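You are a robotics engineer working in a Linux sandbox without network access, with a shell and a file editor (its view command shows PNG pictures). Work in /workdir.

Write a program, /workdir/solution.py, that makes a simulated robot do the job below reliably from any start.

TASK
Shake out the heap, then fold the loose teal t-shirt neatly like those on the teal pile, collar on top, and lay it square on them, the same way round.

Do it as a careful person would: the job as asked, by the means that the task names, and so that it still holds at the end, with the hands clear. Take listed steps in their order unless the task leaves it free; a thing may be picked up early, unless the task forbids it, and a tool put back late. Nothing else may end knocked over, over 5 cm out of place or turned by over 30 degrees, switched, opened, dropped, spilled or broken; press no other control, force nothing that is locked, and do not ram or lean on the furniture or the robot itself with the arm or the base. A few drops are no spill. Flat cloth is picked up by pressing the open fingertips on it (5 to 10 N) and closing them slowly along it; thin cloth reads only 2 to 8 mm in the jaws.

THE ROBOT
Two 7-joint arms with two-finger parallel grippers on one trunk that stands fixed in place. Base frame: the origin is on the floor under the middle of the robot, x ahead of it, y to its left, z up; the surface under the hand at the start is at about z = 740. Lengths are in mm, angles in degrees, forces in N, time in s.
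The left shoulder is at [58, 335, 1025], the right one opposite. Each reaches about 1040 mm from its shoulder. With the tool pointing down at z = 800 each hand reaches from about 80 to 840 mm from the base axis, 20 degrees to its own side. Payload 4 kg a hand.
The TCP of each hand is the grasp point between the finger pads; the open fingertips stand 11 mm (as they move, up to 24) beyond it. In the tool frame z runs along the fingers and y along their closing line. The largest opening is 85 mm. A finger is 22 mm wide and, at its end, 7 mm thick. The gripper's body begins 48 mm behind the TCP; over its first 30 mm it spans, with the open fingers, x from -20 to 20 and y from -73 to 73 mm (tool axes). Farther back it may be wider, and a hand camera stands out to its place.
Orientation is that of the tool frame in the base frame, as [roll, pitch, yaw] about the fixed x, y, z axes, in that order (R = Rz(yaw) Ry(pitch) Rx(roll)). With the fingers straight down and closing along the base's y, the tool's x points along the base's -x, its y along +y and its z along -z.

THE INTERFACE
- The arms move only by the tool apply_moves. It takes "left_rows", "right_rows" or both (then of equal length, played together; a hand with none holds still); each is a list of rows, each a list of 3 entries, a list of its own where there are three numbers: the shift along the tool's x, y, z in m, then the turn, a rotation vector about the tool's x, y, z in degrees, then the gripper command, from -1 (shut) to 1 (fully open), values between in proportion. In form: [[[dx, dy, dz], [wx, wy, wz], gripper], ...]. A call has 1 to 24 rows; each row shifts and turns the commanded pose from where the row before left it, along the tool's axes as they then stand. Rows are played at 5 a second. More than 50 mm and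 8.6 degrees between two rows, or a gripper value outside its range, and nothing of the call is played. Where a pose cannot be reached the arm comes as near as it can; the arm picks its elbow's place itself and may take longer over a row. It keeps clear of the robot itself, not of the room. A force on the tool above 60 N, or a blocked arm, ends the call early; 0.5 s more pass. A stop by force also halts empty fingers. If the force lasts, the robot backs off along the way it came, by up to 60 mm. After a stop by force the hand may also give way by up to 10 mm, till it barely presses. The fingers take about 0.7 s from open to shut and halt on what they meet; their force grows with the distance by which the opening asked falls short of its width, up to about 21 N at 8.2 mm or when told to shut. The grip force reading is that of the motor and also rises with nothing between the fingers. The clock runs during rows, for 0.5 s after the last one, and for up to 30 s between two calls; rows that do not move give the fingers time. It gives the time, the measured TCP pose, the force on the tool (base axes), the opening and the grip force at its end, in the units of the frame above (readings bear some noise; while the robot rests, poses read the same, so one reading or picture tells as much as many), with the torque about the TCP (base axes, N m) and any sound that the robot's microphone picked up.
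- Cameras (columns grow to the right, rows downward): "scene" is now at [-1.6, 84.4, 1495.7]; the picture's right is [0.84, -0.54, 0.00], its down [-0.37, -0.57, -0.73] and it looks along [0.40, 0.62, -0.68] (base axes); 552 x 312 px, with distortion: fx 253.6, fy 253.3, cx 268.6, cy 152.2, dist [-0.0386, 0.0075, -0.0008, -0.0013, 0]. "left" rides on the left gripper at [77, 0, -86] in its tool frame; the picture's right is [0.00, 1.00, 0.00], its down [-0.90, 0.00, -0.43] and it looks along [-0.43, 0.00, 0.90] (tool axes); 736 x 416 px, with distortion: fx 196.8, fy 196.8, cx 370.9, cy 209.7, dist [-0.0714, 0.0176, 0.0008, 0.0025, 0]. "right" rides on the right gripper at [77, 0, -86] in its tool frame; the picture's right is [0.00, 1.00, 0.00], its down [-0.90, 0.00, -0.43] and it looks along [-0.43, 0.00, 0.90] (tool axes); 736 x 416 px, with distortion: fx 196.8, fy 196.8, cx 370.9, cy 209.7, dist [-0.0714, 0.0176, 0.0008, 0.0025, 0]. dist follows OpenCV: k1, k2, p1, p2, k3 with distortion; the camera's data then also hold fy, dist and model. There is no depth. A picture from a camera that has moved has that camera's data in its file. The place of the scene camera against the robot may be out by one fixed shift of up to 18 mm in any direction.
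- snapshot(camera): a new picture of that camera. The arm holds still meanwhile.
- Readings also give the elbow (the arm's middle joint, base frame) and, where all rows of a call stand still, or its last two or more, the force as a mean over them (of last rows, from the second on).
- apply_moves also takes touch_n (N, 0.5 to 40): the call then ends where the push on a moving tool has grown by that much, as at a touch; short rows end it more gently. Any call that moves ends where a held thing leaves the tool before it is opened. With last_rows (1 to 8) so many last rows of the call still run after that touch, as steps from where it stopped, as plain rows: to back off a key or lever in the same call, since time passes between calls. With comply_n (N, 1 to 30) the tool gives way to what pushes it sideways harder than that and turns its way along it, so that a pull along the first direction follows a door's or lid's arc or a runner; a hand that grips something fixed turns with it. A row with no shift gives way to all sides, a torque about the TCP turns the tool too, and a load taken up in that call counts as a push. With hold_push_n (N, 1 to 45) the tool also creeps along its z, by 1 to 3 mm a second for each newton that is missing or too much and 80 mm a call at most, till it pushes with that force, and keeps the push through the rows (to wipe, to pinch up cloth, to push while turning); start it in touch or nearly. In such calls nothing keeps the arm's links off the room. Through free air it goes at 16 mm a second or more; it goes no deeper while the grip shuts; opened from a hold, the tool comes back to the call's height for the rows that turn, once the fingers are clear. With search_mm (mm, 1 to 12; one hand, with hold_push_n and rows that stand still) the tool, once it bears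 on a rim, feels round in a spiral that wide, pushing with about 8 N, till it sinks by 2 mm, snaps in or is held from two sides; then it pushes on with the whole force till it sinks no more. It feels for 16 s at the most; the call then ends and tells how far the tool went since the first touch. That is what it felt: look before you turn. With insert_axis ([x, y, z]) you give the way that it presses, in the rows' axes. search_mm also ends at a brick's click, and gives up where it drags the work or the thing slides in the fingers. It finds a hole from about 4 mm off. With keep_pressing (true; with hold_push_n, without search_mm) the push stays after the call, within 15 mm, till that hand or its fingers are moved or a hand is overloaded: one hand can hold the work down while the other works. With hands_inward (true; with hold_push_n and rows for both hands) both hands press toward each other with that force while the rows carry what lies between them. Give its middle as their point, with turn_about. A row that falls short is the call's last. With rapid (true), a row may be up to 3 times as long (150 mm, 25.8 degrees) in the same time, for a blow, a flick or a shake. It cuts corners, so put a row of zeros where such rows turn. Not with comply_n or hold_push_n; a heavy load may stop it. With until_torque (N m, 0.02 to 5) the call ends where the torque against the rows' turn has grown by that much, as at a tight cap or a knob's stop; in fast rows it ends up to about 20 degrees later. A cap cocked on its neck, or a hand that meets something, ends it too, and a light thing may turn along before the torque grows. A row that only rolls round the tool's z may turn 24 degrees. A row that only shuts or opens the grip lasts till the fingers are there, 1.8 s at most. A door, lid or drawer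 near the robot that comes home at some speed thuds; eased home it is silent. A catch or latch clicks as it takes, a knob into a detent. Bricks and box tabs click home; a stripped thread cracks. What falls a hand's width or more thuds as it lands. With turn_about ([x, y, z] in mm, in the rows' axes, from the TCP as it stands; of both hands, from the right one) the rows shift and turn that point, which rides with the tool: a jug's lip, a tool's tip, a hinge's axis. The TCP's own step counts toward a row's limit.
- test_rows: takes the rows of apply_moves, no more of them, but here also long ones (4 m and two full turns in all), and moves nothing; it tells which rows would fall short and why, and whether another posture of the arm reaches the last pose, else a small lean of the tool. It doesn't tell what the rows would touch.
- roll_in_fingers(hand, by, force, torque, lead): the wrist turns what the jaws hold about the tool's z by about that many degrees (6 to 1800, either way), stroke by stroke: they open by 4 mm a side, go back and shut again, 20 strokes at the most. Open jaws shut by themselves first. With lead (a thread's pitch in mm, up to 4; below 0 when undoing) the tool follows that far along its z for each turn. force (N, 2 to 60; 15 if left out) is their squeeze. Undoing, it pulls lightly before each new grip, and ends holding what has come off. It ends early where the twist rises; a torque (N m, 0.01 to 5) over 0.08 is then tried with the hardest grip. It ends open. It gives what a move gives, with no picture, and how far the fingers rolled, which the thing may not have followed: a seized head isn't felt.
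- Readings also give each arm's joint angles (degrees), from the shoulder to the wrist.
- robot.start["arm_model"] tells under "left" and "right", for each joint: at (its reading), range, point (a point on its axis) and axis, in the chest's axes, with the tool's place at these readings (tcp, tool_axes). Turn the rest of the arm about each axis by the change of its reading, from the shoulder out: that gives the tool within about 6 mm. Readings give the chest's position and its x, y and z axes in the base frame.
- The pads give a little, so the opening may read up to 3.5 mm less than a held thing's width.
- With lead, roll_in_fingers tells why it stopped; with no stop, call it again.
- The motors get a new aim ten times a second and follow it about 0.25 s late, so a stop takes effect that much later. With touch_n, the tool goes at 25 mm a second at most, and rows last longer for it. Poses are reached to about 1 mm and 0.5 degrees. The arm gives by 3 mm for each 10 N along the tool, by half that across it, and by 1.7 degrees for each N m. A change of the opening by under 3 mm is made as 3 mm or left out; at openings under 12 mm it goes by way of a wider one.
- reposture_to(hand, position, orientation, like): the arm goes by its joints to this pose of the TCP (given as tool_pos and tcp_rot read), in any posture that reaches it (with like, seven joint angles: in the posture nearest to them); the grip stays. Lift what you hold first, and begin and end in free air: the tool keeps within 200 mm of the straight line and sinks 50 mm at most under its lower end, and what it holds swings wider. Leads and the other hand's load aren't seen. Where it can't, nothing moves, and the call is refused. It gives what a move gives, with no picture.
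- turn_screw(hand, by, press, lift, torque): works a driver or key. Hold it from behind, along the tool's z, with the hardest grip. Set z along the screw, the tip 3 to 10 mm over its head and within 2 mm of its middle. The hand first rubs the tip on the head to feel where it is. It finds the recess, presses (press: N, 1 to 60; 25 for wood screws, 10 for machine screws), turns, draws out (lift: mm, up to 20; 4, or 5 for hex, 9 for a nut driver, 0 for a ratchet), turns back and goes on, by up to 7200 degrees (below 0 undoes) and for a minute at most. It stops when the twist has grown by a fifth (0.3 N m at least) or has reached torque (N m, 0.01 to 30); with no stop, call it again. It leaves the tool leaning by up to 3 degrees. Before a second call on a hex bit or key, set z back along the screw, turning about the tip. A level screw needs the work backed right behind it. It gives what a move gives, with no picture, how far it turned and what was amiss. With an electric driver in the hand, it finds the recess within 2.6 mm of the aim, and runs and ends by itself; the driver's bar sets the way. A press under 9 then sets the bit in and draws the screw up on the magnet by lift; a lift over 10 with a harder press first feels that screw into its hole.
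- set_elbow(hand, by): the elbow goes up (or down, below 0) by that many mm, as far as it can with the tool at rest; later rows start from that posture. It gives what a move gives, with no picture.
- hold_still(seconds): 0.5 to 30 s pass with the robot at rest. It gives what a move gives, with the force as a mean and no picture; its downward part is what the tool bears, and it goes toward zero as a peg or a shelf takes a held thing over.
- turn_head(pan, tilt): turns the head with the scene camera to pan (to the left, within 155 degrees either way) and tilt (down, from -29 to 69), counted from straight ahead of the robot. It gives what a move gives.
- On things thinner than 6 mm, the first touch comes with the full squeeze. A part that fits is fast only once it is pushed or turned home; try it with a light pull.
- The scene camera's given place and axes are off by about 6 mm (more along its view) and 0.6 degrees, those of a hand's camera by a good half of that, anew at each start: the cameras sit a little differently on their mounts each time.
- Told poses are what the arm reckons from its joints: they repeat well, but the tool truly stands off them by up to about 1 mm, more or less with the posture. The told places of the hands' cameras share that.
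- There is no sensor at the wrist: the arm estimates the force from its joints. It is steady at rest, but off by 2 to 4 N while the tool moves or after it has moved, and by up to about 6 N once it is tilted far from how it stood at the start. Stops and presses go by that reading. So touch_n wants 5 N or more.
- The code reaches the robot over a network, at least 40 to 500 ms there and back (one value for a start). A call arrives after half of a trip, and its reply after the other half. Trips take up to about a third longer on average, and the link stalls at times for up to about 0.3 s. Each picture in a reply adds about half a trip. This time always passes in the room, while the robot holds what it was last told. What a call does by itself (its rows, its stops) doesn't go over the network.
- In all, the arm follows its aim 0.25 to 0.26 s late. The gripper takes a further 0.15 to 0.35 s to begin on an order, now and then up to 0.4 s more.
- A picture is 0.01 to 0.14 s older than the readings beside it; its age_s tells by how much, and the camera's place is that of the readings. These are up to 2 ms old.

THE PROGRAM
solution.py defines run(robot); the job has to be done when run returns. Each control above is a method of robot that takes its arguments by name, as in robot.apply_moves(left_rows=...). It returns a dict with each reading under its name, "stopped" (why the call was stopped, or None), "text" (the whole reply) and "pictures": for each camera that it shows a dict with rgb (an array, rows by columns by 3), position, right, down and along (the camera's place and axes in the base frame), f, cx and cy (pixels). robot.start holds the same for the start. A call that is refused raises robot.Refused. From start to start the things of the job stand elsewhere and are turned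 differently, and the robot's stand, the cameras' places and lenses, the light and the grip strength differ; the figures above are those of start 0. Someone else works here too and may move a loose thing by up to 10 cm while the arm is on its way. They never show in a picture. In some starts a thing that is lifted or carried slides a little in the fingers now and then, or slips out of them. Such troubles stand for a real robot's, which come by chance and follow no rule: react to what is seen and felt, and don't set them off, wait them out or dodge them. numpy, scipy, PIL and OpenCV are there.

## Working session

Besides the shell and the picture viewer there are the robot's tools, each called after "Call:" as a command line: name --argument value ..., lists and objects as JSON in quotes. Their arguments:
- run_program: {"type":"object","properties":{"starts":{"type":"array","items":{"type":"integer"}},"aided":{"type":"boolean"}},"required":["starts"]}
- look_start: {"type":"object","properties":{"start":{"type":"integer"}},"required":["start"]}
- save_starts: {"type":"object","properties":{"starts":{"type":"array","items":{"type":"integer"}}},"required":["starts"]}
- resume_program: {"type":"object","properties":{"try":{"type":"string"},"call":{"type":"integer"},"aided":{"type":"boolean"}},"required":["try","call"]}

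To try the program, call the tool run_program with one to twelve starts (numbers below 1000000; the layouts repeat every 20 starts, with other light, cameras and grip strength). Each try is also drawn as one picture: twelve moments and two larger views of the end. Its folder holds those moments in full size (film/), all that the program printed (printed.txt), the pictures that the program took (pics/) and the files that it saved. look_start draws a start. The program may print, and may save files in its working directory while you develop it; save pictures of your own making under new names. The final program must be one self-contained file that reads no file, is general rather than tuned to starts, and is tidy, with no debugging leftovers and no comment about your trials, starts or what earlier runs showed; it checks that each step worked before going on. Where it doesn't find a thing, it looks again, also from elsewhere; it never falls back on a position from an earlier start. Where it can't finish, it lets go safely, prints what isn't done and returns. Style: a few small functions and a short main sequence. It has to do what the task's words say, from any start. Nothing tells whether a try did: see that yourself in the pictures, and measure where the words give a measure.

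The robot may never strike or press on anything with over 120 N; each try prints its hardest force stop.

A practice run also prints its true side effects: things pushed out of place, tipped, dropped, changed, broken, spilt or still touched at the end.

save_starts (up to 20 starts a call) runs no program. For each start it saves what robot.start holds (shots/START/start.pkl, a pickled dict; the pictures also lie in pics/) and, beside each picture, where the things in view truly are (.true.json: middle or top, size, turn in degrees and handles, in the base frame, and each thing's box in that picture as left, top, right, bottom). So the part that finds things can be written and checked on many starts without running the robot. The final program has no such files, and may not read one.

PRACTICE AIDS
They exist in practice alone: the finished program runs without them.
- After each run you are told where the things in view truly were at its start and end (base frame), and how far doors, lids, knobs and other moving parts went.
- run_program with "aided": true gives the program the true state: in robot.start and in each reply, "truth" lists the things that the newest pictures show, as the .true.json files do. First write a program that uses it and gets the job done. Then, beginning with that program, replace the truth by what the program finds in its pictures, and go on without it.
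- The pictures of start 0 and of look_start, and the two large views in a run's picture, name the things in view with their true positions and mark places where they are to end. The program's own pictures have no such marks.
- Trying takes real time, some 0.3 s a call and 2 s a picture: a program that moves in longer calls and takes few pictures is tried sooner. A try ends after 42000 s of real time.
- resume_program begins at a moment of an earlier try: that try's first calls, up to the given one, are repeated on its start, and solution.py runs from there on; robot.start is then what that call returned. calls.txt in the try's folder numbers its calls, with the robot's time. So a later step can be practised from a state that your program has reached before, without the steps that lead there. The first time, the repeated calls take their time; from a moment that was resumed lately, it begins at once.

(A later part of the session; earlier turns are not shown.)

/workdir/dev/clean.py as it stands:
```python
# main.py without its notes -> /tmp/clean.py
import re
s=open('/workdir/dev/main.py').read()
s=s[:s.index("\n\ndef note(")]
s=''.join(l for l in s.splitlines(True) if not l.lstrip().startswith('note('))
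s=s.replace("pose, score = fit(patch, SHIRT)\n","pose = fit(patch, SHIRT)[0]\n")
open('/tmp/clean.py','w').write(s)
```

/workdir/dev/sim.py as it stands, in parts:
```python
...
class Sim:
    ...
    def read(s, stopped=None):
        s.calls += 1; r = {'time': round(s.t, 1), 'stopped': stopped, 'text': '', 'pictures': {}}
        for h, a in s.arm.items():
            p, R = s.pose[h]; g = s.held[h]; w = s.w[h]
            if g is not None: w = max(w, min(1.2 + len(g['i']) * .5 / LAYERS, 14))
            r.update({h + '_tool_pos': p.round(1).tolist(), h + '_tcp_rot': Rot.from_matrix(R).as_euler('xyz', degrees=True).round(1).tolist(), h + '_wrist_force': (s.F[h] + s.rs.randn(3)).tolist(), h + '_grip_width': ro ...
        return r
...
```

```bash
sed -n 481,960p /tmp/clean.py
```

```text
def let_go(arms, hands=HANDS, away=(0, 0)):
    """Opens the fingers, brushes the pinched edge away from the rest of the cloth and lifts them."""
    ways = {}
    for hand, stroke in zip(hands, np.broadcast_to(away, (2, 2)) * 52):
        loose, end = shifted(arms.aim[hand], opening=20), shifted(arms.aim[hand], stroke, opening=48)
        wide = shifted(end, up=18, opening=80)
        ways[hand] = [loose, (loose + end) / 2, end, end,
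                      shifted(end, up=48), shifted(wide, up=97), clear_of(hand, wide)]
    arms.reach(ways, step=49)


def carry(arms, path, **options):
    """Leads both hands through steps of (left tip, right tip); they turn with the line between them."""
    ways, start = {hand: [] for hand in HANDS}, heading(np.subtract(*arms.tips()))
    for tips in path:
        turn, choices = (heading(tips[0] - tips[1]) - start + 180) % 360 - 180, {}
        for hand, tip in zip(HANDS, tips + (0, 0, TABLE)):
            leans = np.mgrid[-30:31:3, -30:31:3].reshape(2, -1).T + easy_lean(hand, tip)
            choices[hand] = (tip, np.full(len(leans), arms.aim[hand][3] + turn), leans, 0)
        for (hand, (yaw, lean)), tip in zip(postures(choices)[0].items(), tips):
            ways[hand].append(spot(hand, tip[:2], tip[2], yaw, 0, lean))
    return arms.reach(ways, **options) and arms.holding()


def bar(x, y, angle, height, span, rise=0):
    """The two tips at the ends of a line that runs along y at angle 0; the left one is higher by rise."""
    half = np.array([*turned((0, np.sqrt(span ** 2 - rise ** 2)), angle), rise]) / 2
    return np.array([x, y, height]) + [half, -half]


def skew(left, right):
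    return (heading(left - right) + 90) % 360 - 180


def laid_out(points, pose, height):
    """Tips at a height over points in the frame of a pose."""
    return np.c_[placed(points, pose), np.broadcast_to(height, len(points))]


# ---------------------------------------------------------------- shaking out

def pick_heap(arms, centre, base=0):
    """Nips a few layers at the top of a heap with the left hand; tells whether it holds them."""
    for height in (45, 30, 15, 4):
        way = spot('left', centre, base + height, -180, 45)
        shut = shifted(way, opening=0)
        arms.reach({'left': [shifted(way, up=90)]})
        arms.reach({'left': [way, shut, shut, shut, shifted(shut, up=90)]}, step=45, grip_step=23)
        if arms.holding(['left']):
            return True
    return False


def trail(arms):
    """Shakes the shirt out from the left hand and trails it on the table, its lowest tip first."""
    top, end = np.array([830, 0]), np.array([355, 460])
    arms.reach({'left': [spot('left', (arms.aim['left'][:2] + top) / 2, 420), spot('left', top - (60, 0), 560)]})
    arms.reach({'left': [spot('left', top + (-60, y), 560) for y in (120, 0, 120, 0)]}, step=125)
    arms.reach({'left': [spot('left', top, 500), spot('left', end + (top - end) * .25, 60), spot('left', end, 12)]},
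               step=65)
    let_go(arms, ['left'], unit(end - top))


def spread_yaws(edges):
    return skew(edges[0][0], edges[1][0]) / 2 - np.array([175, 140])


def awkward(edges):
    """How hard it is to take two edges, the first with the left hand, and to spread the shirt by them."""
    return 60 * square_on(edges, spread_yaws(edges))[1] + 4 * max(abs(skew(edges[0][0], edges[1][0])) - 100, 0)


def spread(arms, edges, least, most=np.inf, rise=0, slant=0, depth=NIP):
    """Lifts the shirt by two edges, held between least and most apart, shakes it and draws it onto the table.

    The left hand is held higher by rise, and leads by the angle slant."""
    if not pinch(arms, edges, spread_yaws(edges), depth=depth):
        return
    (left, right), apart = arms.tips()[:, :2], norm(edges[0][0] - edges[1][0])
    span = norm(left - right) + np.clip(apart, least, most) - apart
    low = np.array([*(left + right) / 2, skew(left, right), 30, norm(left - right), 0])
    high = np.array([720, MIDDLE, 0, 510, span, rise])
    carry(arms, [bar(*(low + (high - low) * (f, f, f, f ** .7, f, f))) for f in (.2, .45, .7, 1)])
    carry(arms, [bar(*(high + (x, 0, 0, x / 3, 0, 0))) for x in (-110, 0, -110, 0)], step=125)
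    carry(arms, [bar(x, MIDDLE, slant, height, span, rise * height / 470)
                 for x, height in ((880, 470), (880, 460), (468, 50), (364, 9))], step=60)
    across, along = turned([inward for _, inward in edges], -low[2]).T
    let_go(arms, HANDS, turned(-unit(np.c_[np.abs(across), along * (span < 470)]), slant))


# Places to pinch on the shirt's side y > 0: where they lie, the way they jut, a step along the edge, inward.
MARKS = {'sleeve': [(358, 268), (0, 1), (0, 0), (0, -1)],
         'shoulder': [(400, 198), (5, 3), (0, 0), (-1, 0)],
         'side': [(0, 174), (-1, 1), (14, 0), (0, -1)],
         'hem': [(0, 174), (-1, 1), (0, -14), (1, 0)]}


def find_marks(patch, pose, marks, shrink=1):
    """The (edge, inward) at each (name, side) of the shirt, and how far they lie out of place."""
    edges, off = [], 0
    for name, side in marks:
        mark = np.multiply(MARKS[name], [(shrink, side), *[(1, side)] * 3])
        due, outward, aside, inward = turned(mark, pose[2])
        corner = patch.corner(due + pose[:2], outward)
        edges.append((corner + aside, inward))
        off += max(norm(corner - due - pose[:2]) - 15, 0)
    return edges, off


def side_hold(reach):
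    """How to spread the shirt by a side. A sleeve that reaches less far has its cuff folded, and is stretched less."""
    more = np.clip(reach - 236, -28, 22)
    return 355 + .4 * more, 355 + .4 * more, 40 + .45 * more, 9 + .06 * more


def best_hold(patch, pose, shrink, taken):
    """Of a shirt that lies fairly open: the hold that brings it nearest to face down, collar to the left.

    Hanging by its top or its hem pulls the pleats out of the other end; only then is it laid by its side."""
    at_hem, at_top = (misfit(patch, part, pose)[1] for part in (TRUNK, YOKE))
    smooth = taken[-1:] in (['top'], ['hem']) and at_hem < 30
    top, hem = (np.clip(2 * (fault - 15), 0, 50) + 35 * taken[-5:].count(name)
                for name, fault in (('top', at_top), ('hem', at_hem)))
    holds = []
    for side in (1, -1):
        right_way = (side > 0) != patch.face_up
        for name, marks, detour, span in (
                ('side', [('sleeve', side), ('side', side)], 200 * (not right_way) + (-100 if smooth else 200), None),
                ('top', [('shoulder', side), ('shoulder', -side)], top + 40 + 150 * right_way, 400),
                ('top', [('shoulder', side), ('sleeve', -side)], top + 55 + 150 * right_way, 455),
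                ('hem', [('hem', side), ('hem', -side)], hem + 80 + 60 * right_way, 300)):
            edges, off = find_marks(patch, pose, marks, shrink)
            how = (span,) if span else side_hold(abs(local(edges[0][0], pose)[1]))
            holds.append((off + detour + awkward(edges), name, edges, how))
    return min(holds, key=lambda hold: hold[0])[1:]


def next_corners(patch, taken):
    """The corners to lift a crumpled shirt by, so that it opens further: none, one or two."""
    apart = norm(patch.rim[:, None] - patch.rim, axis=2)
    ends = patch.rim[list(np.unravel_index(np.argmax(apart), apart.shape))]
    depth = np.abs((patch.rim - ends[0]) @ turned(unit(ends[1] - ends[0]), 90))
    if apart.max() < 380 and taken[-1:] != ['heap']:
        return 'heap', []
    if depth.max() > 180 and apart.max() > 470 and taken[-2:] != ['corner'] * 2:
        far = patch.rim[np.argmax(depth)]
        return 'corner', [far, min(ends, key=lambda end: abs(norm(end - far) - 370))]
    if taken[-1:] == ['tip'] and apart.max() > 480:
        return 'ends', list(ends)
    return 'tip', [max(ends, key=lambda end: end[0] - end[1])]


def open_up(arms, patch, taken):
    """Lifts, shakes and lays the shirt once, by the hold that opens it most; gives the hold's name."""
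    pose, score, shrink = max(((*fit(patch, SHIRT * (k, 1)), k) for k in (1, .9, .8)), key=lambda found: found[1])
    if patch.area > 125000 or (score > .37 and patch.area > 100000):
        name, edges, how = best_hold(patch, pose, shrink, taken)
        spread(arms, edges, *how)
        return name
    name, corners = next_corners(patch, taken)
    edges = [(corner, patch.inward(corner)) for corner in corners]
    if len(edges) == 2:
        spread(arms, min(edges, edges[::-1], key=awkward), 372, depth=34)
    elif pinch(arms, edges, [-170], depth=34) if edges else pick_heap(arms, patch.centre):
        trail(arms)
    return name


def lay_flat(arms, pile):
    """Works the shirt until it lies flat and face down, collar to the left; gives its patch and pose."""
    taken = []
    while True:
        patch = find_shirt(arms, pile)
        pose = fit(patch, SHIRT)[0]
        error = max(misfit(patch, SHIRT, pose)[0] - 5, misfit(patch, BODY, pose)[1] - 12, misfit(patch, YOKE, pose)[1])
        allowed = np.interp(arms.state['time'], (300, LAST_LAY - 150, LAST_LAY), (18, 24, 48))
        if not patch.face_up and 68 < pose[2] < 102 and patch.area > 140000 and error < allowed:
            return patch, pose
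        if arms.state['time'] > LAST_LAY:
            raise Trouble('the shirt would not lie flat')
        taken.append(open_up(arms, patch, taken))
        print('Shaken out by the', taken[-1])


# ---------------------------------------------------------------- folding

def arc(starts, goals, rise):
    """The steps of two tips that carry a flap over and set it down."""
    path = []
    for angle in np.linspace(0, np.pi, 9)[1:]:
        tips = starts + (goals - starts) * (1 - np.cos(angle)) / 2
        height = rise * norm(goals - starts, axis=1) / 2 * np.sin(angle) ** (1.5 if angle > 1.6 else 1)
        path.append(np.c_[tips[:, :2], np.maximum(height, goals[:, 2] + 12 * (angle < 3))])
    return path


def fold_side(arms, patch, pose, side):
    """Folds a side with its sleeve onto the back."""
    edges = find_marks(patch, pose, [('sleeve', side), ('side', side)])[0]
    if pinch(arms, edges, (-120, -120)):
        sleeve, corner = local(arms.tips()[:, :2], pose)
        along = np.clip(patch.ends(pose, -1, [60 * side])[0] + 16, corner[0] - 15, corner[0])
        across = side * np.clip([221 + 3 * side - side * sleeve[1], 210 - side * corner[1]], (-22, 44), (20, 75))
        goals = laid_out(np.c_[(sleeve[0], along), across], pose, (19 + 3 * side, 15))
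        carry(arms, arc(arms.tips(), goals, .8), step=45)
        let_go(arms, HANDS, turned((0, -side), pose[2]))


def collar_end(patch, pose):
    return np.median(patch.ends(pose, 1, range(-60, 61, 10)))


def fold_sides(arms, patch, pose, pile):
    """Folds both sides in; gives the strip's patch and pose, or None if it is not straight."""
    for side in (-1, 1):
        for _ in range(2):
            fold_side(arms, patch, pose, side)
            patch = find_shirt(arms, pile, 5)
            if max(side * local(patch.rim, pose)[:, 1]) < 190:
                break
    hem, chest = (placed((x, patch.sides(pose, x).mean()), pose) for x in (60, 380))
    pose = np.array([*hem, heading(chest - hem)])
    pose[:2] = placed((collar_end(patch, pose) - COLLAR, 0), pose)
    out, (at_hem, width) = misfit(patch, STRIP, pose)[0], (np.ptp(patch.sides(pose, x)) for x in (60, 380))
    straight = out < 22 and abs(width - WIDTH + 9) < 24 and at_hem > WIDTH - 40
    return (patch, pose) if straight or not arms.may_retry() else None


def follow_collar(arms, pose, near_side):
    """The pose of the strip as the right camera shows its collar end, while the hands hold its hem."""
    for patch in patches(arms.robot.snapshot(camera='right')['pictures']['right'], 6):
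        shift = np.array([collar_end(patch, pose) - COLLAR, patch.sides(pose, 400)[1] - near_side])
        if norm(shift) < 60:
            return np.array([*placed(shift, pose), pose[2]])
    return pose


def fold_half(arms, patch, pose):
    """Draws the strip by its hem into reach of both hands and folds the hem up to the collar.

    Gives the pose of the folded shirt, or None."""
    sides, near_side = patch.sides(pose, 35), patch.sides(pose, 400)[1]
    places = sides.mean() + np.array([-1, 1]) * max(np.ptp(sides) / 2 - 15, 74)
    hem = patch.ends(pose, -1, places)
    edges = [(edge, level(pose[2])) for edge in placed(np.c_[hem, places], pose)]
    if not pinch(arms, edges, (-180, -180), 60, 38, 12, 19, 2.5):
        return None
    held = local(arms.tips()[:, :2], pose)
    drag = (placed((COLLAR, 0), pose)[1] - (MIDDLE - 22)) / np.sin(np.radians(pose[2]))
    pose = np.array([*placed((-drag, 0), pose), pose[2]])
    carry(arms, [laid_out(held - (22, 0), pose, 25)], step=30)
    starts, goals = arms.tips(), np.c_[HEM_GOAL - (held[:, 0] - hem), places - places.mean()]
    carry(arms, arc(starts, laid_out(goals, pose, 24), .9)[:4], step=45)
    pose = follow_collar(arms, pose, near_side)
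    done = carry(arms, arc(starts, laid_out(goals, pose, 24), .9)[4:], step=45)
    let_go(arms, HANDS, level(pose[2]))
    return np.array([*placed((352, 0), pose), pose[2]]) if done else None


def find_packet(arms, near, pile):
    """The patch and pose of the folded shirt, or None if it is not square."""
    patch = look_closely(arms, near, 12, most=pile[1] - MARGIN)
    if patch is None:
        return None
    pose = fit(patch, PACKET, np.array([*patch.centre, near[2]]))[0]
    length, width = np.ptp(local(patch.rim, pose), axis=0)
    square = misfit(patch, PACKET, pose)[0] < 30 and abs(length - LENGTH - 8) < 23 and abs(width - WIDTH) < 24
    return (patch, pose) if square or not arms.may_retry() else None


# ---------------------------------------------------------------- stacking

def slide_pile(arms, pose, goal):
    """Pushes the pile sideways with the open left hand, on a smooth curve from one pose to another."""
    side = np.sign(local(pose[:2], goal)[1])
    span = norm(goal[:2] - pose[:2])
    ends = [turned((0, -side * span), end[2]) for end in (pose, goal)]
    curve = CubicHermiteSpline([0, 1], [pose[:2], goal[:2]], ends)

    def behind(part, gap=0):
        ahead = unit(curve(part, 1))
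        angle = (heading(ahead) + side * 90 + 180) % 360 - 180
        point = curve(part) - ahead * (WIDTH / 2 + 11 + gap)
        leans = np.arange(45)[:, None] * turned((0, 1), angle)
        lean = leans[np.argmin(strain('left', np.array([*point, TABLE]), leans))]
        return spot('left', point, resting(lean) + 3, angle - 180 + 90 * side, 85, lean)

    first, last = behind(0, 40), behind(1, 35)
    arms.reach({'left': [shifted(first, up=140), shifted(first, up=48)]})
    if arms.move({'left': [first]}, step=30, touch_n=14):
        arms.reach({'left': [behind(0, 10), *map(behind, np.linspace(0, 1, int(span / 22) + 2))]}, step=30)
        arms.reach({'left': [last]}, step=49)
    arms.reach({'left': [shifted(arms.aim['left'], up=140)]}, step=49)


def move_pile(arms, pose, goal, height):
    """Slides the pile, which stands so high, to a goal; gives its pose there, or None if it cannot be made out."""
    for _ in range(3):
        slide_pile(arms, pose, goal)
        pose = find_pile(arms, goal, min(pose[1], goal[1]) - MARGIN, height)
        if pose is None or abs(pose[1] - goal[1]) < 35:
            return pose
    raise Trouble('the pile would not slide')


def work_pose(home, packet):
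    """Where the pile is to stand while the shirt is laid on it: beside the shirt, in reach of both hands."""
    run = home[1] - (packet[1] + 2 * MARGIN)
    straight = home[0] + run * np.tan(np.radians(home[2]))
    wanted = np.degrees(np.arctan2(np.clip(straight, 465, 510) - home[0], run))
    bearing = home[2] + np.clip(wanted - home[2], -run / 22, run / 22)
    return np.array([home[0] + run * np.tan(np.radians(bearing)), home[1] - run, 2 * bearing - home[2]])


def print_place(patch, pile):
    """The x of the top of a folded shirt's print and the y of its middle, in the frame of the pile."""
    marks = local(patch.print, pile)
    top = np.percentile(marks[:, 0], 97)
    return np.array([top, marks[marks[:, 0] > top - 80, 1].mean()])


def sight_print(arms, pile, height):
    """The place of the print on top of the pile as the head camera shows it, or nan."""
    found = patches(arms.robot.snapshot(camera='scene')['pictures']['scene'], height, True, pile[1] - MARGIN)
    return next((print_place(patch, pile) for patch in found if patch.face_up), np.full(2, np.nan))


def laying_path(pile, hang, span, along, aside):
    """The steps that draw the hanging shirt onto the pile, fold first, with the fold brought aside to the left."""
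    pose = np.array([*placed((hang - LENGTH / 2 - 5 + along, 0), pile), pile[2] - np.degrees(aside / hang)])
    steps = ((-hang - 50, hang + 28), (-hang - 48, hang - 20), (-hang * .68 - 6, hang * .8),
             (-hang * .24 - 6, hang * .47), (-20, 45), (0, 22))
    return [bar(*placed((x, 0), pose), pose[2], PILE_HEIGHT + height, span) for x, height in steps]


def lay_on_pile(arms, pile, hang, span, due):
    """Lays the hanging shirt down, anew while its print lies aside of its due place, and draws it up to there."""
    shift = np.array([-6, -8])
    path = laying_path(pile, hang, span, *shift)
    here, there = ([*tips.mean(0)[:2], skew(*tips), path[0][0, 2], span] for tips in (arms.tips(), path[0]))
    approach = [bar(*step) for step in np.linspace(here, there, 5)]
    for _ in range(3):
        if not (carry(arms, approach, step=45) and carry(arms, path[1:], step=32)):
            return False
        short, aside = due - sight_print(arms, pile, PILE_HEIGHT + 36)
        if not np.hypot(short, aside) < 65:
            return False
        if abs(aside) < 9 and -6 < short < 32:
            break
        shift = np.clip(shift + (short - 12, aside), -40, 40)
        path = laying_path(pile, hang, span, *shift)
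        approach = [path[3], path[2], path[0]]
    return carry(arms, [arms.tips() + (*turned((np.clip(short, 0, 32), 0), pile[2]), 0)], step=20)


def shoulder_dropped(arms, pose):
    """Whether the left camera shows cloth beyond the fingers, which have begun to lift the open end."""
    x, y = local(points_of(colours(arms.robot.snapshot(camera='left')['pictures']['left'], 5)[0]), pose).T
    beyond = (x > local(arms.tips()[0, :2], pose)[0] + 20) & (x < LENGTH / 2) & (np.abs(y) < WIDTH / 2)
    return beyond.sum() * CELL ** 2 > 280


def take_open_end(arms, near, pile):
    """Takes the folded shirt by its open end; gives the steps that lift it till it hangs, and how long, or None."""
    places = (-66, 76)
    for depth, least in ((47, 4.25), (53, 0.8), (53, 0.8)):
        packet = find_packet(arms, near, pile)
        if packet is None:
            break
        patch, pose = packet
        edges = [(placed((patch.ends(pose, 1, (-74, 74)).mean(), y), pose), -level(pose[2])) for y in places]
        if pinch_in_turn(arms, edges, depth, least):
            held = local(arms.tips()[:, :2], pose) + [(0, -8), (0, 3)]
            hang = held[:, 0].mean() - local(patch.rim, pose)[:, 0].min()
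            lift = [laid_out(held - (hang * (1 - np.cos(a)), 0), pose, 25 + hang * np.sin(a))
                    for a in np.radians([25, 45, 70, 90])]
            if carry(arms, lift[:1], step=45) and not shoulder_dropped(arms, pose):
                return lift[1:], hang
            carry(arms, [laid_out(held, pose, 18)], step=30)
            let_go(arms, HANDS, level(pose[2]))
    return None


def put_on_pile(arms, near, pile):
    """Lifts the folded shirt by its open end and lays it on the pile, turned over; tells whether it got there."""
    due = sight_print(arms, pile, PILE_HEIGHT) - (2, 2)
    taken = take_open_end(arms, near, pile)
    if taken is None:
        return False
    lift, hang = taken
    span = norm(lift[0][0] - lift[0][1])
    if carry(arms, lift, step=45) and lay_on_pile(arms, pile, hang, span, due):
        let_go(arms, HANDS, level(pile[2]))
        return True
    carry(arms, [arms.tips() * (1, 1, 0) + (0, 0, 400), *(bar(560, 40, -40, height, span) for height in (400, 40))])
    let_go(arms)
    return False


def lies_neatly(arms, pile):
    """Whether the shirt lies on the pile with its edges on the pile's and its print in the middle."""
    patch = look_closely(arms, pile, PILE_HEIGHT + 14)
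    if patch is None or not patch.face_up:
        return False
    overhang = (np.abs(local(patch.rim, pile)) - (LENGTH / 2 + 4, WIDTH / 2 + 4)).max()
    top, middle = print_place(patch, pile)
    return overhang < 20 and abs(top + 12) < 19 and abs(middle - 4) < 17


def stack(arms, packet, home):
    """Draws the pile up, lays the folded shirt on it and slides it back; tells whether the shirt lies well.

    A shirt that does not is taken off again."""
    goal = work_pose(home, packet)
    pile = move_pile(arms, home, goal, PILE_HEIGHT - 8)
    laid = pile is not None and put_on_pile(arms, packet, pile)
    neat = laid and lies_neatly(arms, pile)
    back = move_pile(arms, goal if pile is None else pile, home + (0, 5, 0), PILE_HEIGHT + 14)
    if back is not None and (norm(back[:2] - home[:2]) > 45 or abs(back[2] - home[2]) > 25):
        raise Trouble('the pile is not back in its place')
    if neat and back is not None:
        return True
    if not arms.may_retry():
        raise Trouble('the shirt does not lie neatly on the pile')
    print('The shirt has not come to lie neatly on the pile; starting afresh.')
    if (laid or back is None) and pick_heap(arms, home[:2], PILE_HEIGHT + 4):
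        trail(arms)
    return False


# ---------------------------------------------------------------- the job

def locate_pile(arms, near=None):
    pose = find_pile(arms, near)
    if pose is None:
        raise Trouble('the pile is not to be seen')
    return pose


def clear_pile(arms):
    """The pose of the pile. If it cannot be told from the heap, the heap is first drawn away."""
    pile = find_pile(arms)
    if pile is None:
        cloth = find_shirt(arms, None, 20).inside
        if pick_heap(arms, cloth[cloth[:, 1] < cloth[:, 1].min() + 170].mean(0)):
            trail(arms)
    return locate_pile(arms) if pile is None else pile


def fold(arms, pile):
    """Shakes the shirt out and folds it, afresh until it comes out square; gives its pose."""
    while True:
        strip = fold_sides(arms, *lay_flat(arms, pile), pile)
        near = fold_half(arms, *strip) if strip else None
        packet = near is not None and find_packet(arms, near, pile)
        if packet:
            return packet[1]
        print('The %s come out crooked; starting afresh.' % ('half fold has' if strip else 'sides have'))


def put_down(arms):
    """Lowers and opens the hands that are still shut."""
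    shut = [hand for hand in HANDS if arms.aim[hand][4] < 10]
    arms.reach({hand: [shifted(arms.aim[hand], up=min(TABLE + 90 - arms.aim[hand][2], 0))] for hand in shut}, step=40)
    let_go(arms, shut)


def run(robot):
    arms = Arms(robot)
    try:
        robot.turn_head(pan=18, tilt=48)
        pile, done = clear_pile(arms), False
        while not done:
            packet = fold(arms, pile)
            pile = locate_pile(arms, pile)
            done = stack(arms, packet, pile)
        print('The shirt lies folded on the pile.')
    except (Trouble, robot.Refused) as trouble:
        print('Not done:', trouble)
```

```bash
cd /workdir/dev; tail -8 /tmp/clean.py; cp /tmp/clean.py ../solution.py; cp main.py main_r018.py; cp /tmp/clean.py clean_r018.py; python -c "import ast;ast.parse(open('/workdir/solution.py').read())"; python -m pyflakes ../solution.py 2>&1 | head
```

```text
        while not done:
            packet = fold(arms, pile)
            pile = locate_pile(arms, pile)
            done = stack(arms, packet, pile)
        print('The shirt lies folded on the pile.')
    except (Trouble, robot.Refused) as trouble:
        print('Not done:', trouble)
        put_down(arms)
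python3.13: No module named pyflakes
```

```bash
cd /workdir; python - <<'E'
import ast,builtins,symtable
src=open('solution.py').read()
import importlib.util
sp=importlib.util.spec_from_file_location('s','solution.py'); m=importlib.util.module_from_spec(sp); sp.loader.exec_module(m)
def walk(t):
    for s in t.get_symbols():
        if s.is_global() and s.is_referenced() and not hasattr(m,s.get_name()) and not hasattr(builtins,s.get_name()): print('undefined',s.get_name(),t.get_name())
    for c in t.get_children(): walk(c)
walk(symtable.symtable(src,'s','exec'))
import re
for n in [k for k in vars(m) if not k.startswith('_')]:
    if len(re.findall(r'\b'+n+r'\b',src))<2: print('unused',n)
print('ok')
E
uptime; nproc
```

```text
ok
 05:25:32 up 1 day, 16:35,  0 users,  load average: 0.07, 0.51, 0.51
2
```

Call:
run_program --starts '[84,85,86,87,88,89,90,91,92,93,94,95]' --aided false

```text
start 84: the program ran to its end; ended at 684 s after 272 calls; force stops 0; side effects: none; picture: runs/018_start84/film.png
truly, at the start (base frame, mm): teal t-shirt middle [547.0, 429.0, 770.0], its own corners (two of the hem, then the upper outer ends) [[540.0, 349.0, 742.0], [577.0, 423.0, 745.0], [633.0, 432.0, 741.0], [469.0, 358.0, 741.0]], the middle of its top edge [553.0, 529.0, 749.0], 17% lying open; folded teal t-shirt middle [475.0, 861.0, 771.0], turned -101.0 degrees; folded teal t-shirt middle [484.0, 857.0, 750.0], turned -103.0 degrees
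truly, at the end (base frame, mm): teal t-shirt middle [461.0, 878.0, 795.0], its own corners (two of the hem, then the upper outer ends) [[570.0, 895.0, 799.0], [563.0, 829.0, 802.0], [490.0, 890.0, 801.0], [450.0, 840.0, 794.0]], the middle of its top edge [558.0, 844.0, 791.0], 26% lying open; folded teal t-shirt middle [468.0, 867.0, 771.0], turned -97.0 degrees; folded teal t-shirt middle [478.0, 857.0, 750.0], turned -98.0 degrees
Shaken out by the heap
Shaken out by the tip
Shaken out by the ends
Shaken out by the corner
Shaken out by the top
Shaken out by the side
Shaken out by the hem
Shaken out by the side
Shaken out by the hem
Shaken out by the side
Shaken out by the top
Shaken out by the side
Shaken out by the top
Shaken out by the side
Shaken out by the hem
Shaken out by the side
Shaken out by the hem
Shaken out by the side
The shirt lies folded on the pile.

start 85: the program ran to its end; ended at 889 s after 341 calls; force stops 0; side effects: none; picture: runs/018_start85/film.png
truly, at the start (base frame, mm): teal t-shirt middle [544.0, 454.0, 772.0], its own corners (two of the hem, then the upper outer ends) [[512.0, 510.0, 742.0], [550.0, 444.0, 741.0], [529.0, 335.0, 741.0], [461.0, 451.0, 741.0]], the middle of its top edge [490.0, 349.0, 744.0], 18% lying open; folded teal t-shirt middle [468.0, 722.0, 771.0], turned -69.0 degrees; folded teal t-shirt middle [476.0, 734.0, 750.0], turned -72.0 degrees
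truly, at the end (base frame, mm): teal t-shirt middle [439.0, 725.0, 793.0], its own corners (two of the hem, then the upper outer ends) [[529.0, 804.0, 796.0], [574.0, 734.0, 797.0], [438.0, 777.0, 792.0], [460.0, 692.0, 793.0]], the middle of its top edge [548.0, 765.0, 793.0], 27% lying open; folded teal t-shirt middle [453.0, 727.0, 771.0], turned -64.0 degrees; folded teal t-shirt middle [463.0, 728.0, 750.0], turned -65.0 degrees
Shaken out by the heap
Shaken out by the tip
Shaken out by the ends
Shaken out by the corner
Shaken out by the top
Shaken out by the side
Shaken out by the hem
Shaken out by the side
The shirt has not come to lie neatly on the pile; starting afresh.
Shaken out by the tip
Shaken out by the ends
Shaken out by the corner
Shaken out by the side
Shaken out by the top
Shaken out by the tip
Shaken out by the ends
Shaken out by the hem
Shaken out by the side
The shirt lies folded on the pile.

start 86: the program ran to its end; ended at 515 s after 211 calls; force stops 0; side effects: none; picture: runs/018_start86/film.png
truly, at the start (base frame, mm): teal t-shirt middle [545.0, 442.0, 770.0], its own corners (two of the hem, then the upper outer ends) [[575.0, 516.0, 742.0], [518.0, 455.0, 745.0], [462.0, 463.0, 741.0], [640.0, 486.0, 741.0]], the middle of its top edge [510.0, 347.0, 749.0], 17% lying open; folded teal t-shirt middle [479.0, 759.0, 771.0], turned -69.0 degrees; folded teal t-shirt middle [488.0, 770.0, 750.0], turned -71.0 degrees
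truly, at the end (base frame, mm): teal t-shirt middle [473.0, 768.0, 793.0], its own corners (two of the hem, then the upper outer ends) [[544.0, 845.0, 798.0], [610.0, 764.0, 792.0], [452.0, 794.0, 791.0], [444.0, 749.0, 795.0]], the middle of its top edge [584.0, 794.0, 788.0], 29% lying open; folded teal t-shirt middle [476.0, 762.0, 771.0], turned -68.0 degrees; folded teal t-shirt middle [486.0, 764.0, 750.0], turned -70.0 degrees
Shaken out by the heap
Shaken out by the tip
Shaken out by the ends
Shaken out by the corner
Shaken out by the hem
Shaken out by the top
Shaken out by the side
Shaken out by the hem
Shaken out by the hem
Shaken out by the top
Shaken out by the side
Shaken out by the top
Shaken out by the side
The shirt lies folded on the pile.

start 87: the program ran to its end; ended at 576 s after 240 calls; force stops 0; side effects: none; picture: runs/018_start87/film.png
truly, at the start (base frame, mm): teal t-shirt middle [563.0, 430.0, 772.0], its own corners (two of the hem, then the upper outer ends) [[626.0, 443.0, 742.0], [552.0, 428.0, 741.0], [455.0, 482.0, 741.0], [587.0, 510.0, 741.0]], the middle of its top edge [481.0, 515.0, 744.0], 18% lying open; folded teal t-shirt middle [506.0, 743.0, 771.0], turned -61.0 degrees; folded teal t-shirt middle [512.0, 752.0, 750.0], turned -64.0 degrees
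truly, at the end (base frame, mm): teal t-shirt middle [480.0, 755.0, 794.0], its own corners (two of the hem, then the upper outer ends) [[560.0, 832.0, 792.0], [596.0, 773.0, 789.0], [487.0, 802.0, 798.0], [524.0, 729.0, 799.0]], the middle of its top edge [579.0, 808.0, 799.0], 27% lying open; folded teal t-shirt middle [498.0, 750.0, 771.0], turned -58.0 degrees; folded teal t-shirt middle [506.0, 752.0, 750.0], turned -61.0 degrees
Shaken out by the heap
Shaken out by the tip
Shaken out by the corner
Shaken out by the top
Shaken out by the tip
Shaken out by the ends
Shaken out by the top
Shaken out by the side
Shaken out by the hem
Shaken out by the side
Shaken out by the hem
Shaken out by the side
Shaken out by the top
Shaken out by the side
Shaken out by the hem
Shaken out by the side
The shirt lies folded on the pile.

start 88: the program ran to its end; ended at 912 s after 353 calls; force stops 0; side effects: none; picture: runs/018_start88/film.png
truly, at the start (base frame, mm): teal t-shirt middle [545.0, 454.0, 772.0], its own corners (two of the hem, then the upper outer ends) [[515.0, 511.0, 742.0], [550.0, 444.0, 741.0], [525.0, 336.0, 741.0], [461.0, 455.0, 741.0]], the middle of its top edge [486.0, 351.0, 744.0], 18% lying open
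truly, at the end (base frame, mm): teal t-shirt middle [481.0, 850.0, 800.0], its own corners (two of the hem, then the upper outer ends) [[623.0, 865.0, 797.0], [472.0, 870.0, 783.0], [488.0, 834.0, 782.0], [451.0, 826.0, 785.0]], the middle of its top edge [607.0, 832.0, 800.0], 26% lying open; folded teal t-shirt middle [500.0, 839.0, 771.0], turned -111.0 degrees; folded teal t-shirt middle [507.0, 833.0, 750.0], turned -112.0 degrees
Shaken out by the heap
Shaken out by the tip
Shaken out by the ends
Shaken out by the corner
Shaken out by the top
Shaken out by the side
Shaken out by the hem
Shaken out by the side
Shaken out by the hem
Shaken out by the top
Shaken out by the side
Shaken out by the top
Shaken out by the side
Shaken out by the hem
Shaken out by the top
Shaken out by the side
Shaken out by the hem
Shaken out by the top
Shaken out by the top
Shaken out by the corner
Shaken out by the hem
Shaken out by the side
Shaken out by the corner
Shaken out by the hem
Shaken out by the side
Shaken out by the top
Shaken out by the side
The shirt lies folded on the pile.

start 89: the program ran to its end; ended at 744 s after 287 calls; force stops 0; side effects: none; picture: runs/018_start89/film.png
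truly, at the start (base frame, mm): teal t-shirt middle [532.0, 421.0, 772.0], its own corners (two of the hem, then the upper outer ends) [[517.0, 359.0, 742.0], [535.0, 432.0, 741.0], [626.0, 496.0, 741.0], [594.0, 365.0, 741.0]], the middle of its top edge [644.0, 459.0, 744.0], 18% lying open; folded teal t-shirt middle [505.0, 873.0, 771.0], turned -104.0 degrees; folded teal t-shirt middle [515.0, 871.0, 750.0], turned -106.0 degrees
truly, at the end (base frame, mm): teal t-shirt middle [475.0, 884.0, 797.0], its own corners (two of the hem, then the upper outer ends) [[609.0, 926.0, 805.0], [587.0, 823.0, 806.0], [436.0, 910.0, 786.0], [444.0, 885.0, 801.0]], the middle of its top edge [577.0, 895.0, 787.0], 27% lying open; folded teal t-shirt middle [503.0, 878.0, 771.0], turned -101.0 degrees; folded teal t-shirt middle [514.0, 864.0, 750.0], turned -101.0 degrees
Shaken out by the heap
Shaken out by the tip
Shaken out by the ends
Shaken out by the corner
Shaken out by the top
Shaken out by the side
Shaken out by the hem
Shaken out by the top
Shaken out by the side
Shaken out by the hem
Shaken out by the side
Shaken out by the top
Shaken out by the side
Shaken out by the hem
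Shaken out by the side
Shaken out by the hem
Shaken out by the top
Shaken out by the side
Shaken out by the top
Shaken out by the side
The shirt lies folded on the pile.

start 90: the program ran to its end; ended at 291 s after 126 calls; force stops 0; side effects: none; picture: runs/018_start90/film.png
truly, at the start (base frame, mm): teal t-shirt middle [535.0, 419.0, 772.0], its own corners (two of the hem, then the upper outer ends) [[534.0, 354.0, 742.0], [536.0, 430.0, 741.0], [611.0, 512.0, 741.0], [608.0, 377.0, 741.0]], the middle of its top edge [637.0, 480.0, 744.0], 18% lying open; folded teal t-shirt middle [444.0, 856.0, 771.0], turned -99.0 degrees; folded teal t-shirt middle [454.0, 852.0, 750.0], turned -102.0 degrees
truly, at the end (base frame, mm): teal t-shirt middle [425.0, 874.0, 794.0], its own corners (two of the hem, then the upper outer ends) [[550.0, 907.0, 794.0], [537.0, 814.0, 793.0], [457.0, 950.0, 794.0], [413.0, 837.0, 800.0]], the middle of its top edge [533.0, 848.0, 796.0], 27% lying open; folded teal t-shirt middle [446.0, 864.0, 771.0], turned -97.0 degrees; folded teal t-shirt middle [454.0, 855.0, 750.0], turned -97.0 degrees
Shaken out by the heap
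Shaken out by the tip
Shaken out by the ends
Shaken out by the top
Shaken out by the side
The shirt lies folded on the pile.

start 91: the program ran to its end; ended at 494 s after 199 calls; force stops 0; side effects: none; picture: runs/018_start91/film.png
truly, at the start (base frame, mm): teal t-shirt middle [546.0, 454.0, 772.0], its own corners (two of the hem, then the upper outer ends) [[520.0, 513.0, 742.0], [550.0, 444.0, 741.0], [518.0, 338.0, 741.0], [463.0, 461.0, 741.0]], the middle of its top edge [480.0, 356.0, 744.0], 18% lying open; folded teal t-shirt middle [460.0, 769.0, 771.0], turned -96.0 degrees
truly, at the end (base frame, mm): teal t-shirt middle [439.0, 780.0, 796.0], its own corners (two of the hem, then the upper outer ends) [[544.0, 857.0, 813.0], [548.0, 778.0, 807.0], [428.0, 802.0, 797.0], [436.0, 732.0, 794.0]], the middle of its top edge [542.0, 785.0, 805.0], 25% lying open; folded teal t-shirt middle [453.0, 777.0, 771.0], turned -93.0 degrees; folded teal t-shirt middle [461.0, 771.0, 750.0], turned -95.0 degrees
Shaken out by the heap
Shaken out by the tip
Shaken out by the ends
Shaken out by the corner
Shaken out by the corner
Shaken out by the tip
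Shaken out by the ends
Shaken out by the corner
Shaken out by the corner
Shaken out by the top
Shaken out by the side
The shirt lies folded on the pile.

start 92: the program ran to its end; ended at 971 s after 363 calls; force stops 0; side effects: none; picture: runs/018_start92/film.png
truly, at the start (base frame, mm): teal t-shirt middle [535.0, 451.0, 772.0], its own corners (two of the hem, then the upper outer ends) [[479.0, 482.0, 742.0], [544.0, 445.0, 741.0], [582.0, 341.0, 741.0], [464.0, 406.0, 741.0]], the middle of its top edge [542.0, 333.0, 744.0], 18% lying open
truly, at the end (base frame, mm): teal t-shirt middle [406.0, 838.0, 794.0], its own corners (two of the hem, then the upper outer ends) [[503.0, 870.0, 797.0], [515.0, 787.0, 797.0], [428.0, 824.0, 786.0], [446.0, 846.0, 801.0]], the middle of its top edge [521.0, 835.0, 789.0], 27% lying open; folded teal t-shirt middle [413.0, 834.0, 771.0], turned -88.0 degrees; folded teal t-shirt middle [424.0, 832.0, 750.0], turned -89.0 degrees
Shaken out by the heap
Shaken out by the tip
Shaken out by the ends
Shaken out by the corner
Shaken out by the top
Shaken out by the side
Shaken out by the hem
Shaken out by the top
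Shaken out by the side
Shaken out by the hem
Shaken out by the side
Shaken out by the top
Shaken out by the side
Shaken out by the hem
Shaken out by the side
Shaken out by the hem
Shaken out by the side
Shaken out by the top
Shaken out by the side
Shaken out by the hem
Shaken out by the side
Shaken out by the hem
Shaken out by the side
Shaken out by the top
Shaken out by the side
Shaken out by the hem
Shaken out by the top
Shaken out by the side
The shirt lies folded on the pile.

start 93: the program ran to its end; ended at 338 s after 148 calls; force stops 0; side effects: none; picture: runs/018_start93/film.png
truly, at the start (base frame, mm): teal t-shirt middle [563.0, 441.0, 772.0], its own corners (two of the hem, then the upper outer ends) [[609.0, 486.0, 742.0], [555.0, 433.0, 741.0], [444.0, 426.0, 741.0], [539.0, 521.0, 741.0]], the middle of its top edge [448.0, 467.0, 744.0], 18% lying open; folded teal t-shirt middle [477.0, 779.0, 771.0], turned -101.0 degrees
truly, at the end (base frame, mm): teal t-shirt middle [477.0, 798.0, 795.0], its own corners (two of the hem, then the upper outer ends) [[598.0, 808.0, 795.0], [598.0, 755.0, 796.0], [500.0, 846.0, 805.0], [487.0, 797.0, 790.0]], the middle of its top edge [570.0, 763.0, 796.0], 27% lying open; folded teal t-shirt middle [484.0, 790.0, 771.0], turned -98.0 degrees; folded teal t-shirt middle [484.0, 779.0, 750.0], turned -102.0 degrees
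Shaken out by the heap
Shaken out by the tip
Shaken out by the ends
Shaken out by the corner
Shaken out by the top
Shaken out by the hem
Shaken out by the side
The shirt lies folded on the pile.

start 94: the program ran to its end; ended at 751 s after 289 calls; force stops 0; side effects: none; picture: runs/018_start94/film.png
truly, at the start (base frame, mm): teal t-shirt middle [544.0, 416.0, 772.0], its own corners (two of the hem, then the upper outer ends) [[572.0, 358.0, 742.0], [540.0, 426.0, 741.0], [569.0, 533.0, 741.0], [628.0, 412.0, 741.0]], the middle of its top edge [607.0, 516.0, 744.0], 18% lying open; folded teal t-shirt middle [508.0, 717.0, 771.0], turned -58.0 degrees; folded teal t-shirt middle [513.0, 726.0, 750.0], turned -60.0 degrees
truly, at the end (base frame, mm): teal t-shirt middle [490.0, 716.0, 793.0], its own corners (two of the hem, then the upper outer ends) [[542.0, 829.0, 800.0], [590.0, 748.0, 796.0], [493.0, 747.0, 796.0], [518.0, 675.0, 804.0]], the middle of its top edge [566.0, 799.0, 792.0], 27% lying open; folded teal t-shirt middle [500.0, 721.0, 771.0], turned -54.0 degrees; folded teal t-shirt middle [508.0, 723.0, 750.0], turned -57.0 degrees
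Shaken out by the heap
Shaken out by the tip
Shaken out by the ends
Shaken out by the corner
Shaken out by the top
Shaken out by the side
The half fold has come out crooked; starting afresh.
Shaken out by the heap
Shaken out by the tip
Shaken out by the ends
Shaken out by the hem
Shaken out by the top
Shaken out by the side
Shaken out by the hem
Shaken out by the side
Shaken out by the top
Shaken out by the side
The shirt lies folded on the pile.

start 95: the program ran to its end; ended at 311 s after 146 calls; force stops 0; side effects: none; picture: runs/018_start95/film.png
truly, at the start (base frame, mm): teal t-shirt middle [527.0, 441.0, 772.0], its own corners (two of the hem, then the upper outer ends) [[464.0, 431.0, 742.0], [538.0, 443.0, 741.0], [632.0, 384.0, 741.0], [499.0, 362.0, 741.0]], the middle of its top edge [605.0, 352.0, 744.0], 18% lying open; folded teal t-shirt middle [463.0, 717.0, 771.0], turned -90.0 degrees; folded teal t-shirt middle [472.0, 721.0, 750.0], turned -92.0 degrees
truly, at the end (base frame, mm): teal t-shirt middle [446.0, 737.0, 793.0], its own corners (two of the hem, then the upper outer ends) [[559.0, 765.0, 788.0], [567.0, 684.0, 792.0], [440.0, 779.0, 789.0], [454.0, 712.0, 790.0]], the middle of its top edge [559.0, 722.0, 788.0], 28% lying open; folded teal t-shirt middle [454.0, 729.0, 771.0], turned -86.0 degrees; folded teal t-shirt middle [465.0, 728.0, 750.0], turned -89.0 degrees
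Shaken out by the heap
Shaken out by the tip
Shaken out by the ends
Shaken out by the corner
Shaken out by the corner
Shaken out by the top
Shaken out by the side
The shirt lies folded on the pile.
```

```bash
cd /workdir; ls runs/018_start84 runs/018_start84/film; ls runs/018_start84/pics | tail -8; cat dev/tv.py; cat dev/me.py
```

```text
runs/018_start84:
calls.txt
film
film.png
pics
printed.txt
solution.py

runs/018_start84/film:
00_0s.png
01_27s.png
02_63s.png
03_88s.png
04_130s.png
05_162s.png
06_234s.png
07_297s.png
08_412s.png
09_511s.png
10_631s.png
11_684s.png
304_left.json
304_left.png
308_scene.json
308_scene.png
312_left.json
312_left.png
320_left.json
320_left.png
import sys,glob,re,json,cv2,numpy as np,importlib.util
sp=importlib.util.spec_from_file_location('m','/workdir/dev/main.py'); m=importlib.util.module_from_spec(sp); sp.loader.exec_module(m)
def load(f):
    p=json.load(open(f[:-4]+'.json')); p={k:(np.array(v) if isinstance(v,list) else v) for k,v in p.items()}; p['rgb']=cv2.imread(f)[...,::-1].copy(); return p
def lays(run,s):
    "pictures of the lay notes, in order, with truth"
    d=f'/workdir/runs/{run}_start{s}'; F=sorted(f for f in glob.glob(d+'/pics/*.png') if '/000_' not in f); k=-1; out=[]; n=0
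    for l in open(d+'/log.txt'):
        if ' snap' in l: k+=1; t=l
        if l.startswith('##') and not l.startswith(('## hold','## release')): n+=1; out.append((n,l.split()[1],F[k],t))
    return out
def crop(p,pose,z=5,k=1.,box=(-60,540,-330,330)):
    u,v=np.meshgrid(np.arange(box[2],box[3],k),np.arange(box[1],box[0],-k)); xy=m.placed(np.dstack([v,-u]),np.array(pose,float))
    import geo
    q=geo.project(p,np.c_[xy.reshape(-1,2),np.full(u.size,740.5+z)]).reshape(*u.shape,2).astype(np.float32)
    return cv2.remap(p['rgb'],q[...,0],q[...,1],cv2.INTER_CUBIC)
if __name__=='__main__':
    R=[]
    for a in sys.argv[2:]:
        s,n=map(int,a.split('.')); e=[x for x in lays(sys.argv[1],s) if x[0]==n][0]; p=load(e[2]); P=max(m.patches(p),key=lambda q:q.area); pose,_=m.fit(P,m.SHIRT)
        im=crop(p,pose); im=np.clip(im*(120/np.median(im)),0,255).astype(np.uint8)
        for g in range(0,501,100): im[540-g,::4]=255,255,0
        for g in range(-300,301,100): im[::4,330+g]=255,255,0
        cv2.polylines(im,[np.int32(np.c_[330-m.SHIRT[:,1],540-m.SHIRT[:,0]])],True,(255,60,60)); cv2.putText(im,a,(5,20),0,.6,(255,255,0)); R.append(im)
    R+=[R[0]*0]*(-len(R)%3); cv2.imwrite('/tmp/a.jpg',np.vstack([np.hstack(R[i:i+3]) for i in range(0,len(R),3)])[...,::-1])
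# me.py RUN starts : pile before / after in the true frame of the top pile shirt
import sys,re,tv,cv2,numpy as np
m=tv.m; run=sys.argv[1]; R=[]; K=.85; box=(-165,165,-145,145)
for s in sys.argv[2:]:
    L=tv.lays(run,s); P=[e for e in L if e[1]=='pile']; laid=[e for e in L if e[1]=='laid'][-1]
    for e,z in (([p for p in P if p[0]<laid[0]][-1],34),(laid,52),(P[-1],52)):
        q=[list(map(float,x)) for x in re.findall(r'pile (\S+) (\S+) (\S+) (\S+)',e[3])]; q.sort(key=lambda v:-v[2])
        pose=np.array([q[0][0],q[0][1],q[0][3]]); im=tv.crop(tv.load(e[2]),pose,z,K,box); im=np.clip(im*(122/np.median(im[im.min(2)>20])),0,255).astype(np.uint8)
        px=lambda p:np.int32(np.c_[-box[2]-p[:,1],box[1]-p[:,0]]/K)
        O=m.mirrored([(-122,107.5),(122,107.5)])
        for k,col in ((0,(255,60,60)),(1,(255,255,0))):
            o=m.local(m.placed(O,np.array([q[k][0],q[k][1],q[k][3]])),pose)
            for a,b in zip(o,np.roll(o,1,0)):
                for p in px(np.linspace(a,b,80 if k==0 else 30)): im[p[1]%im.shape[0],p[0]%im.shape[1]]=col
        t=re.search(r"truth (\[.*?\]) neck (\S+ \S+)",e[3])
        if t and z>40:
            c=m.local(np.array([list(map(float,x.split()))[:2] for x in eval(t[1])+[t[2]]]),pose)
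            for i,p in enumerate(px(c)): cv2.circle(im,tuple(map(int,p)),2,[(255,160,0),(255,0,255),(255,255,255)][i//2],-1)
            if e is P[-1]: print(s,'hem',c[:2].round().tolist(),'neck',c[4].round(),'lower shirt',m.local(np.array(q[1][:2]),pose).round())
        cv2.putText(im,'%s %s'%(s,e[1]),(3,14),0,.5,(255,255,0)); R.append(im)
R=[r for i,r in enumerate(R) if i%3!=1 or len(sys.argv)<6]
R+=[R[0]*0]*(-len(R)%5 if len(R)%6 else 0); n=5 if len(R)%6 else 6; cv2.imwrite('/tmp/a.jpg',np.vstack([np.hstack(R[i:i+n]) for i in range(0,len(R),n)])[...,::-1],[1,92])
```

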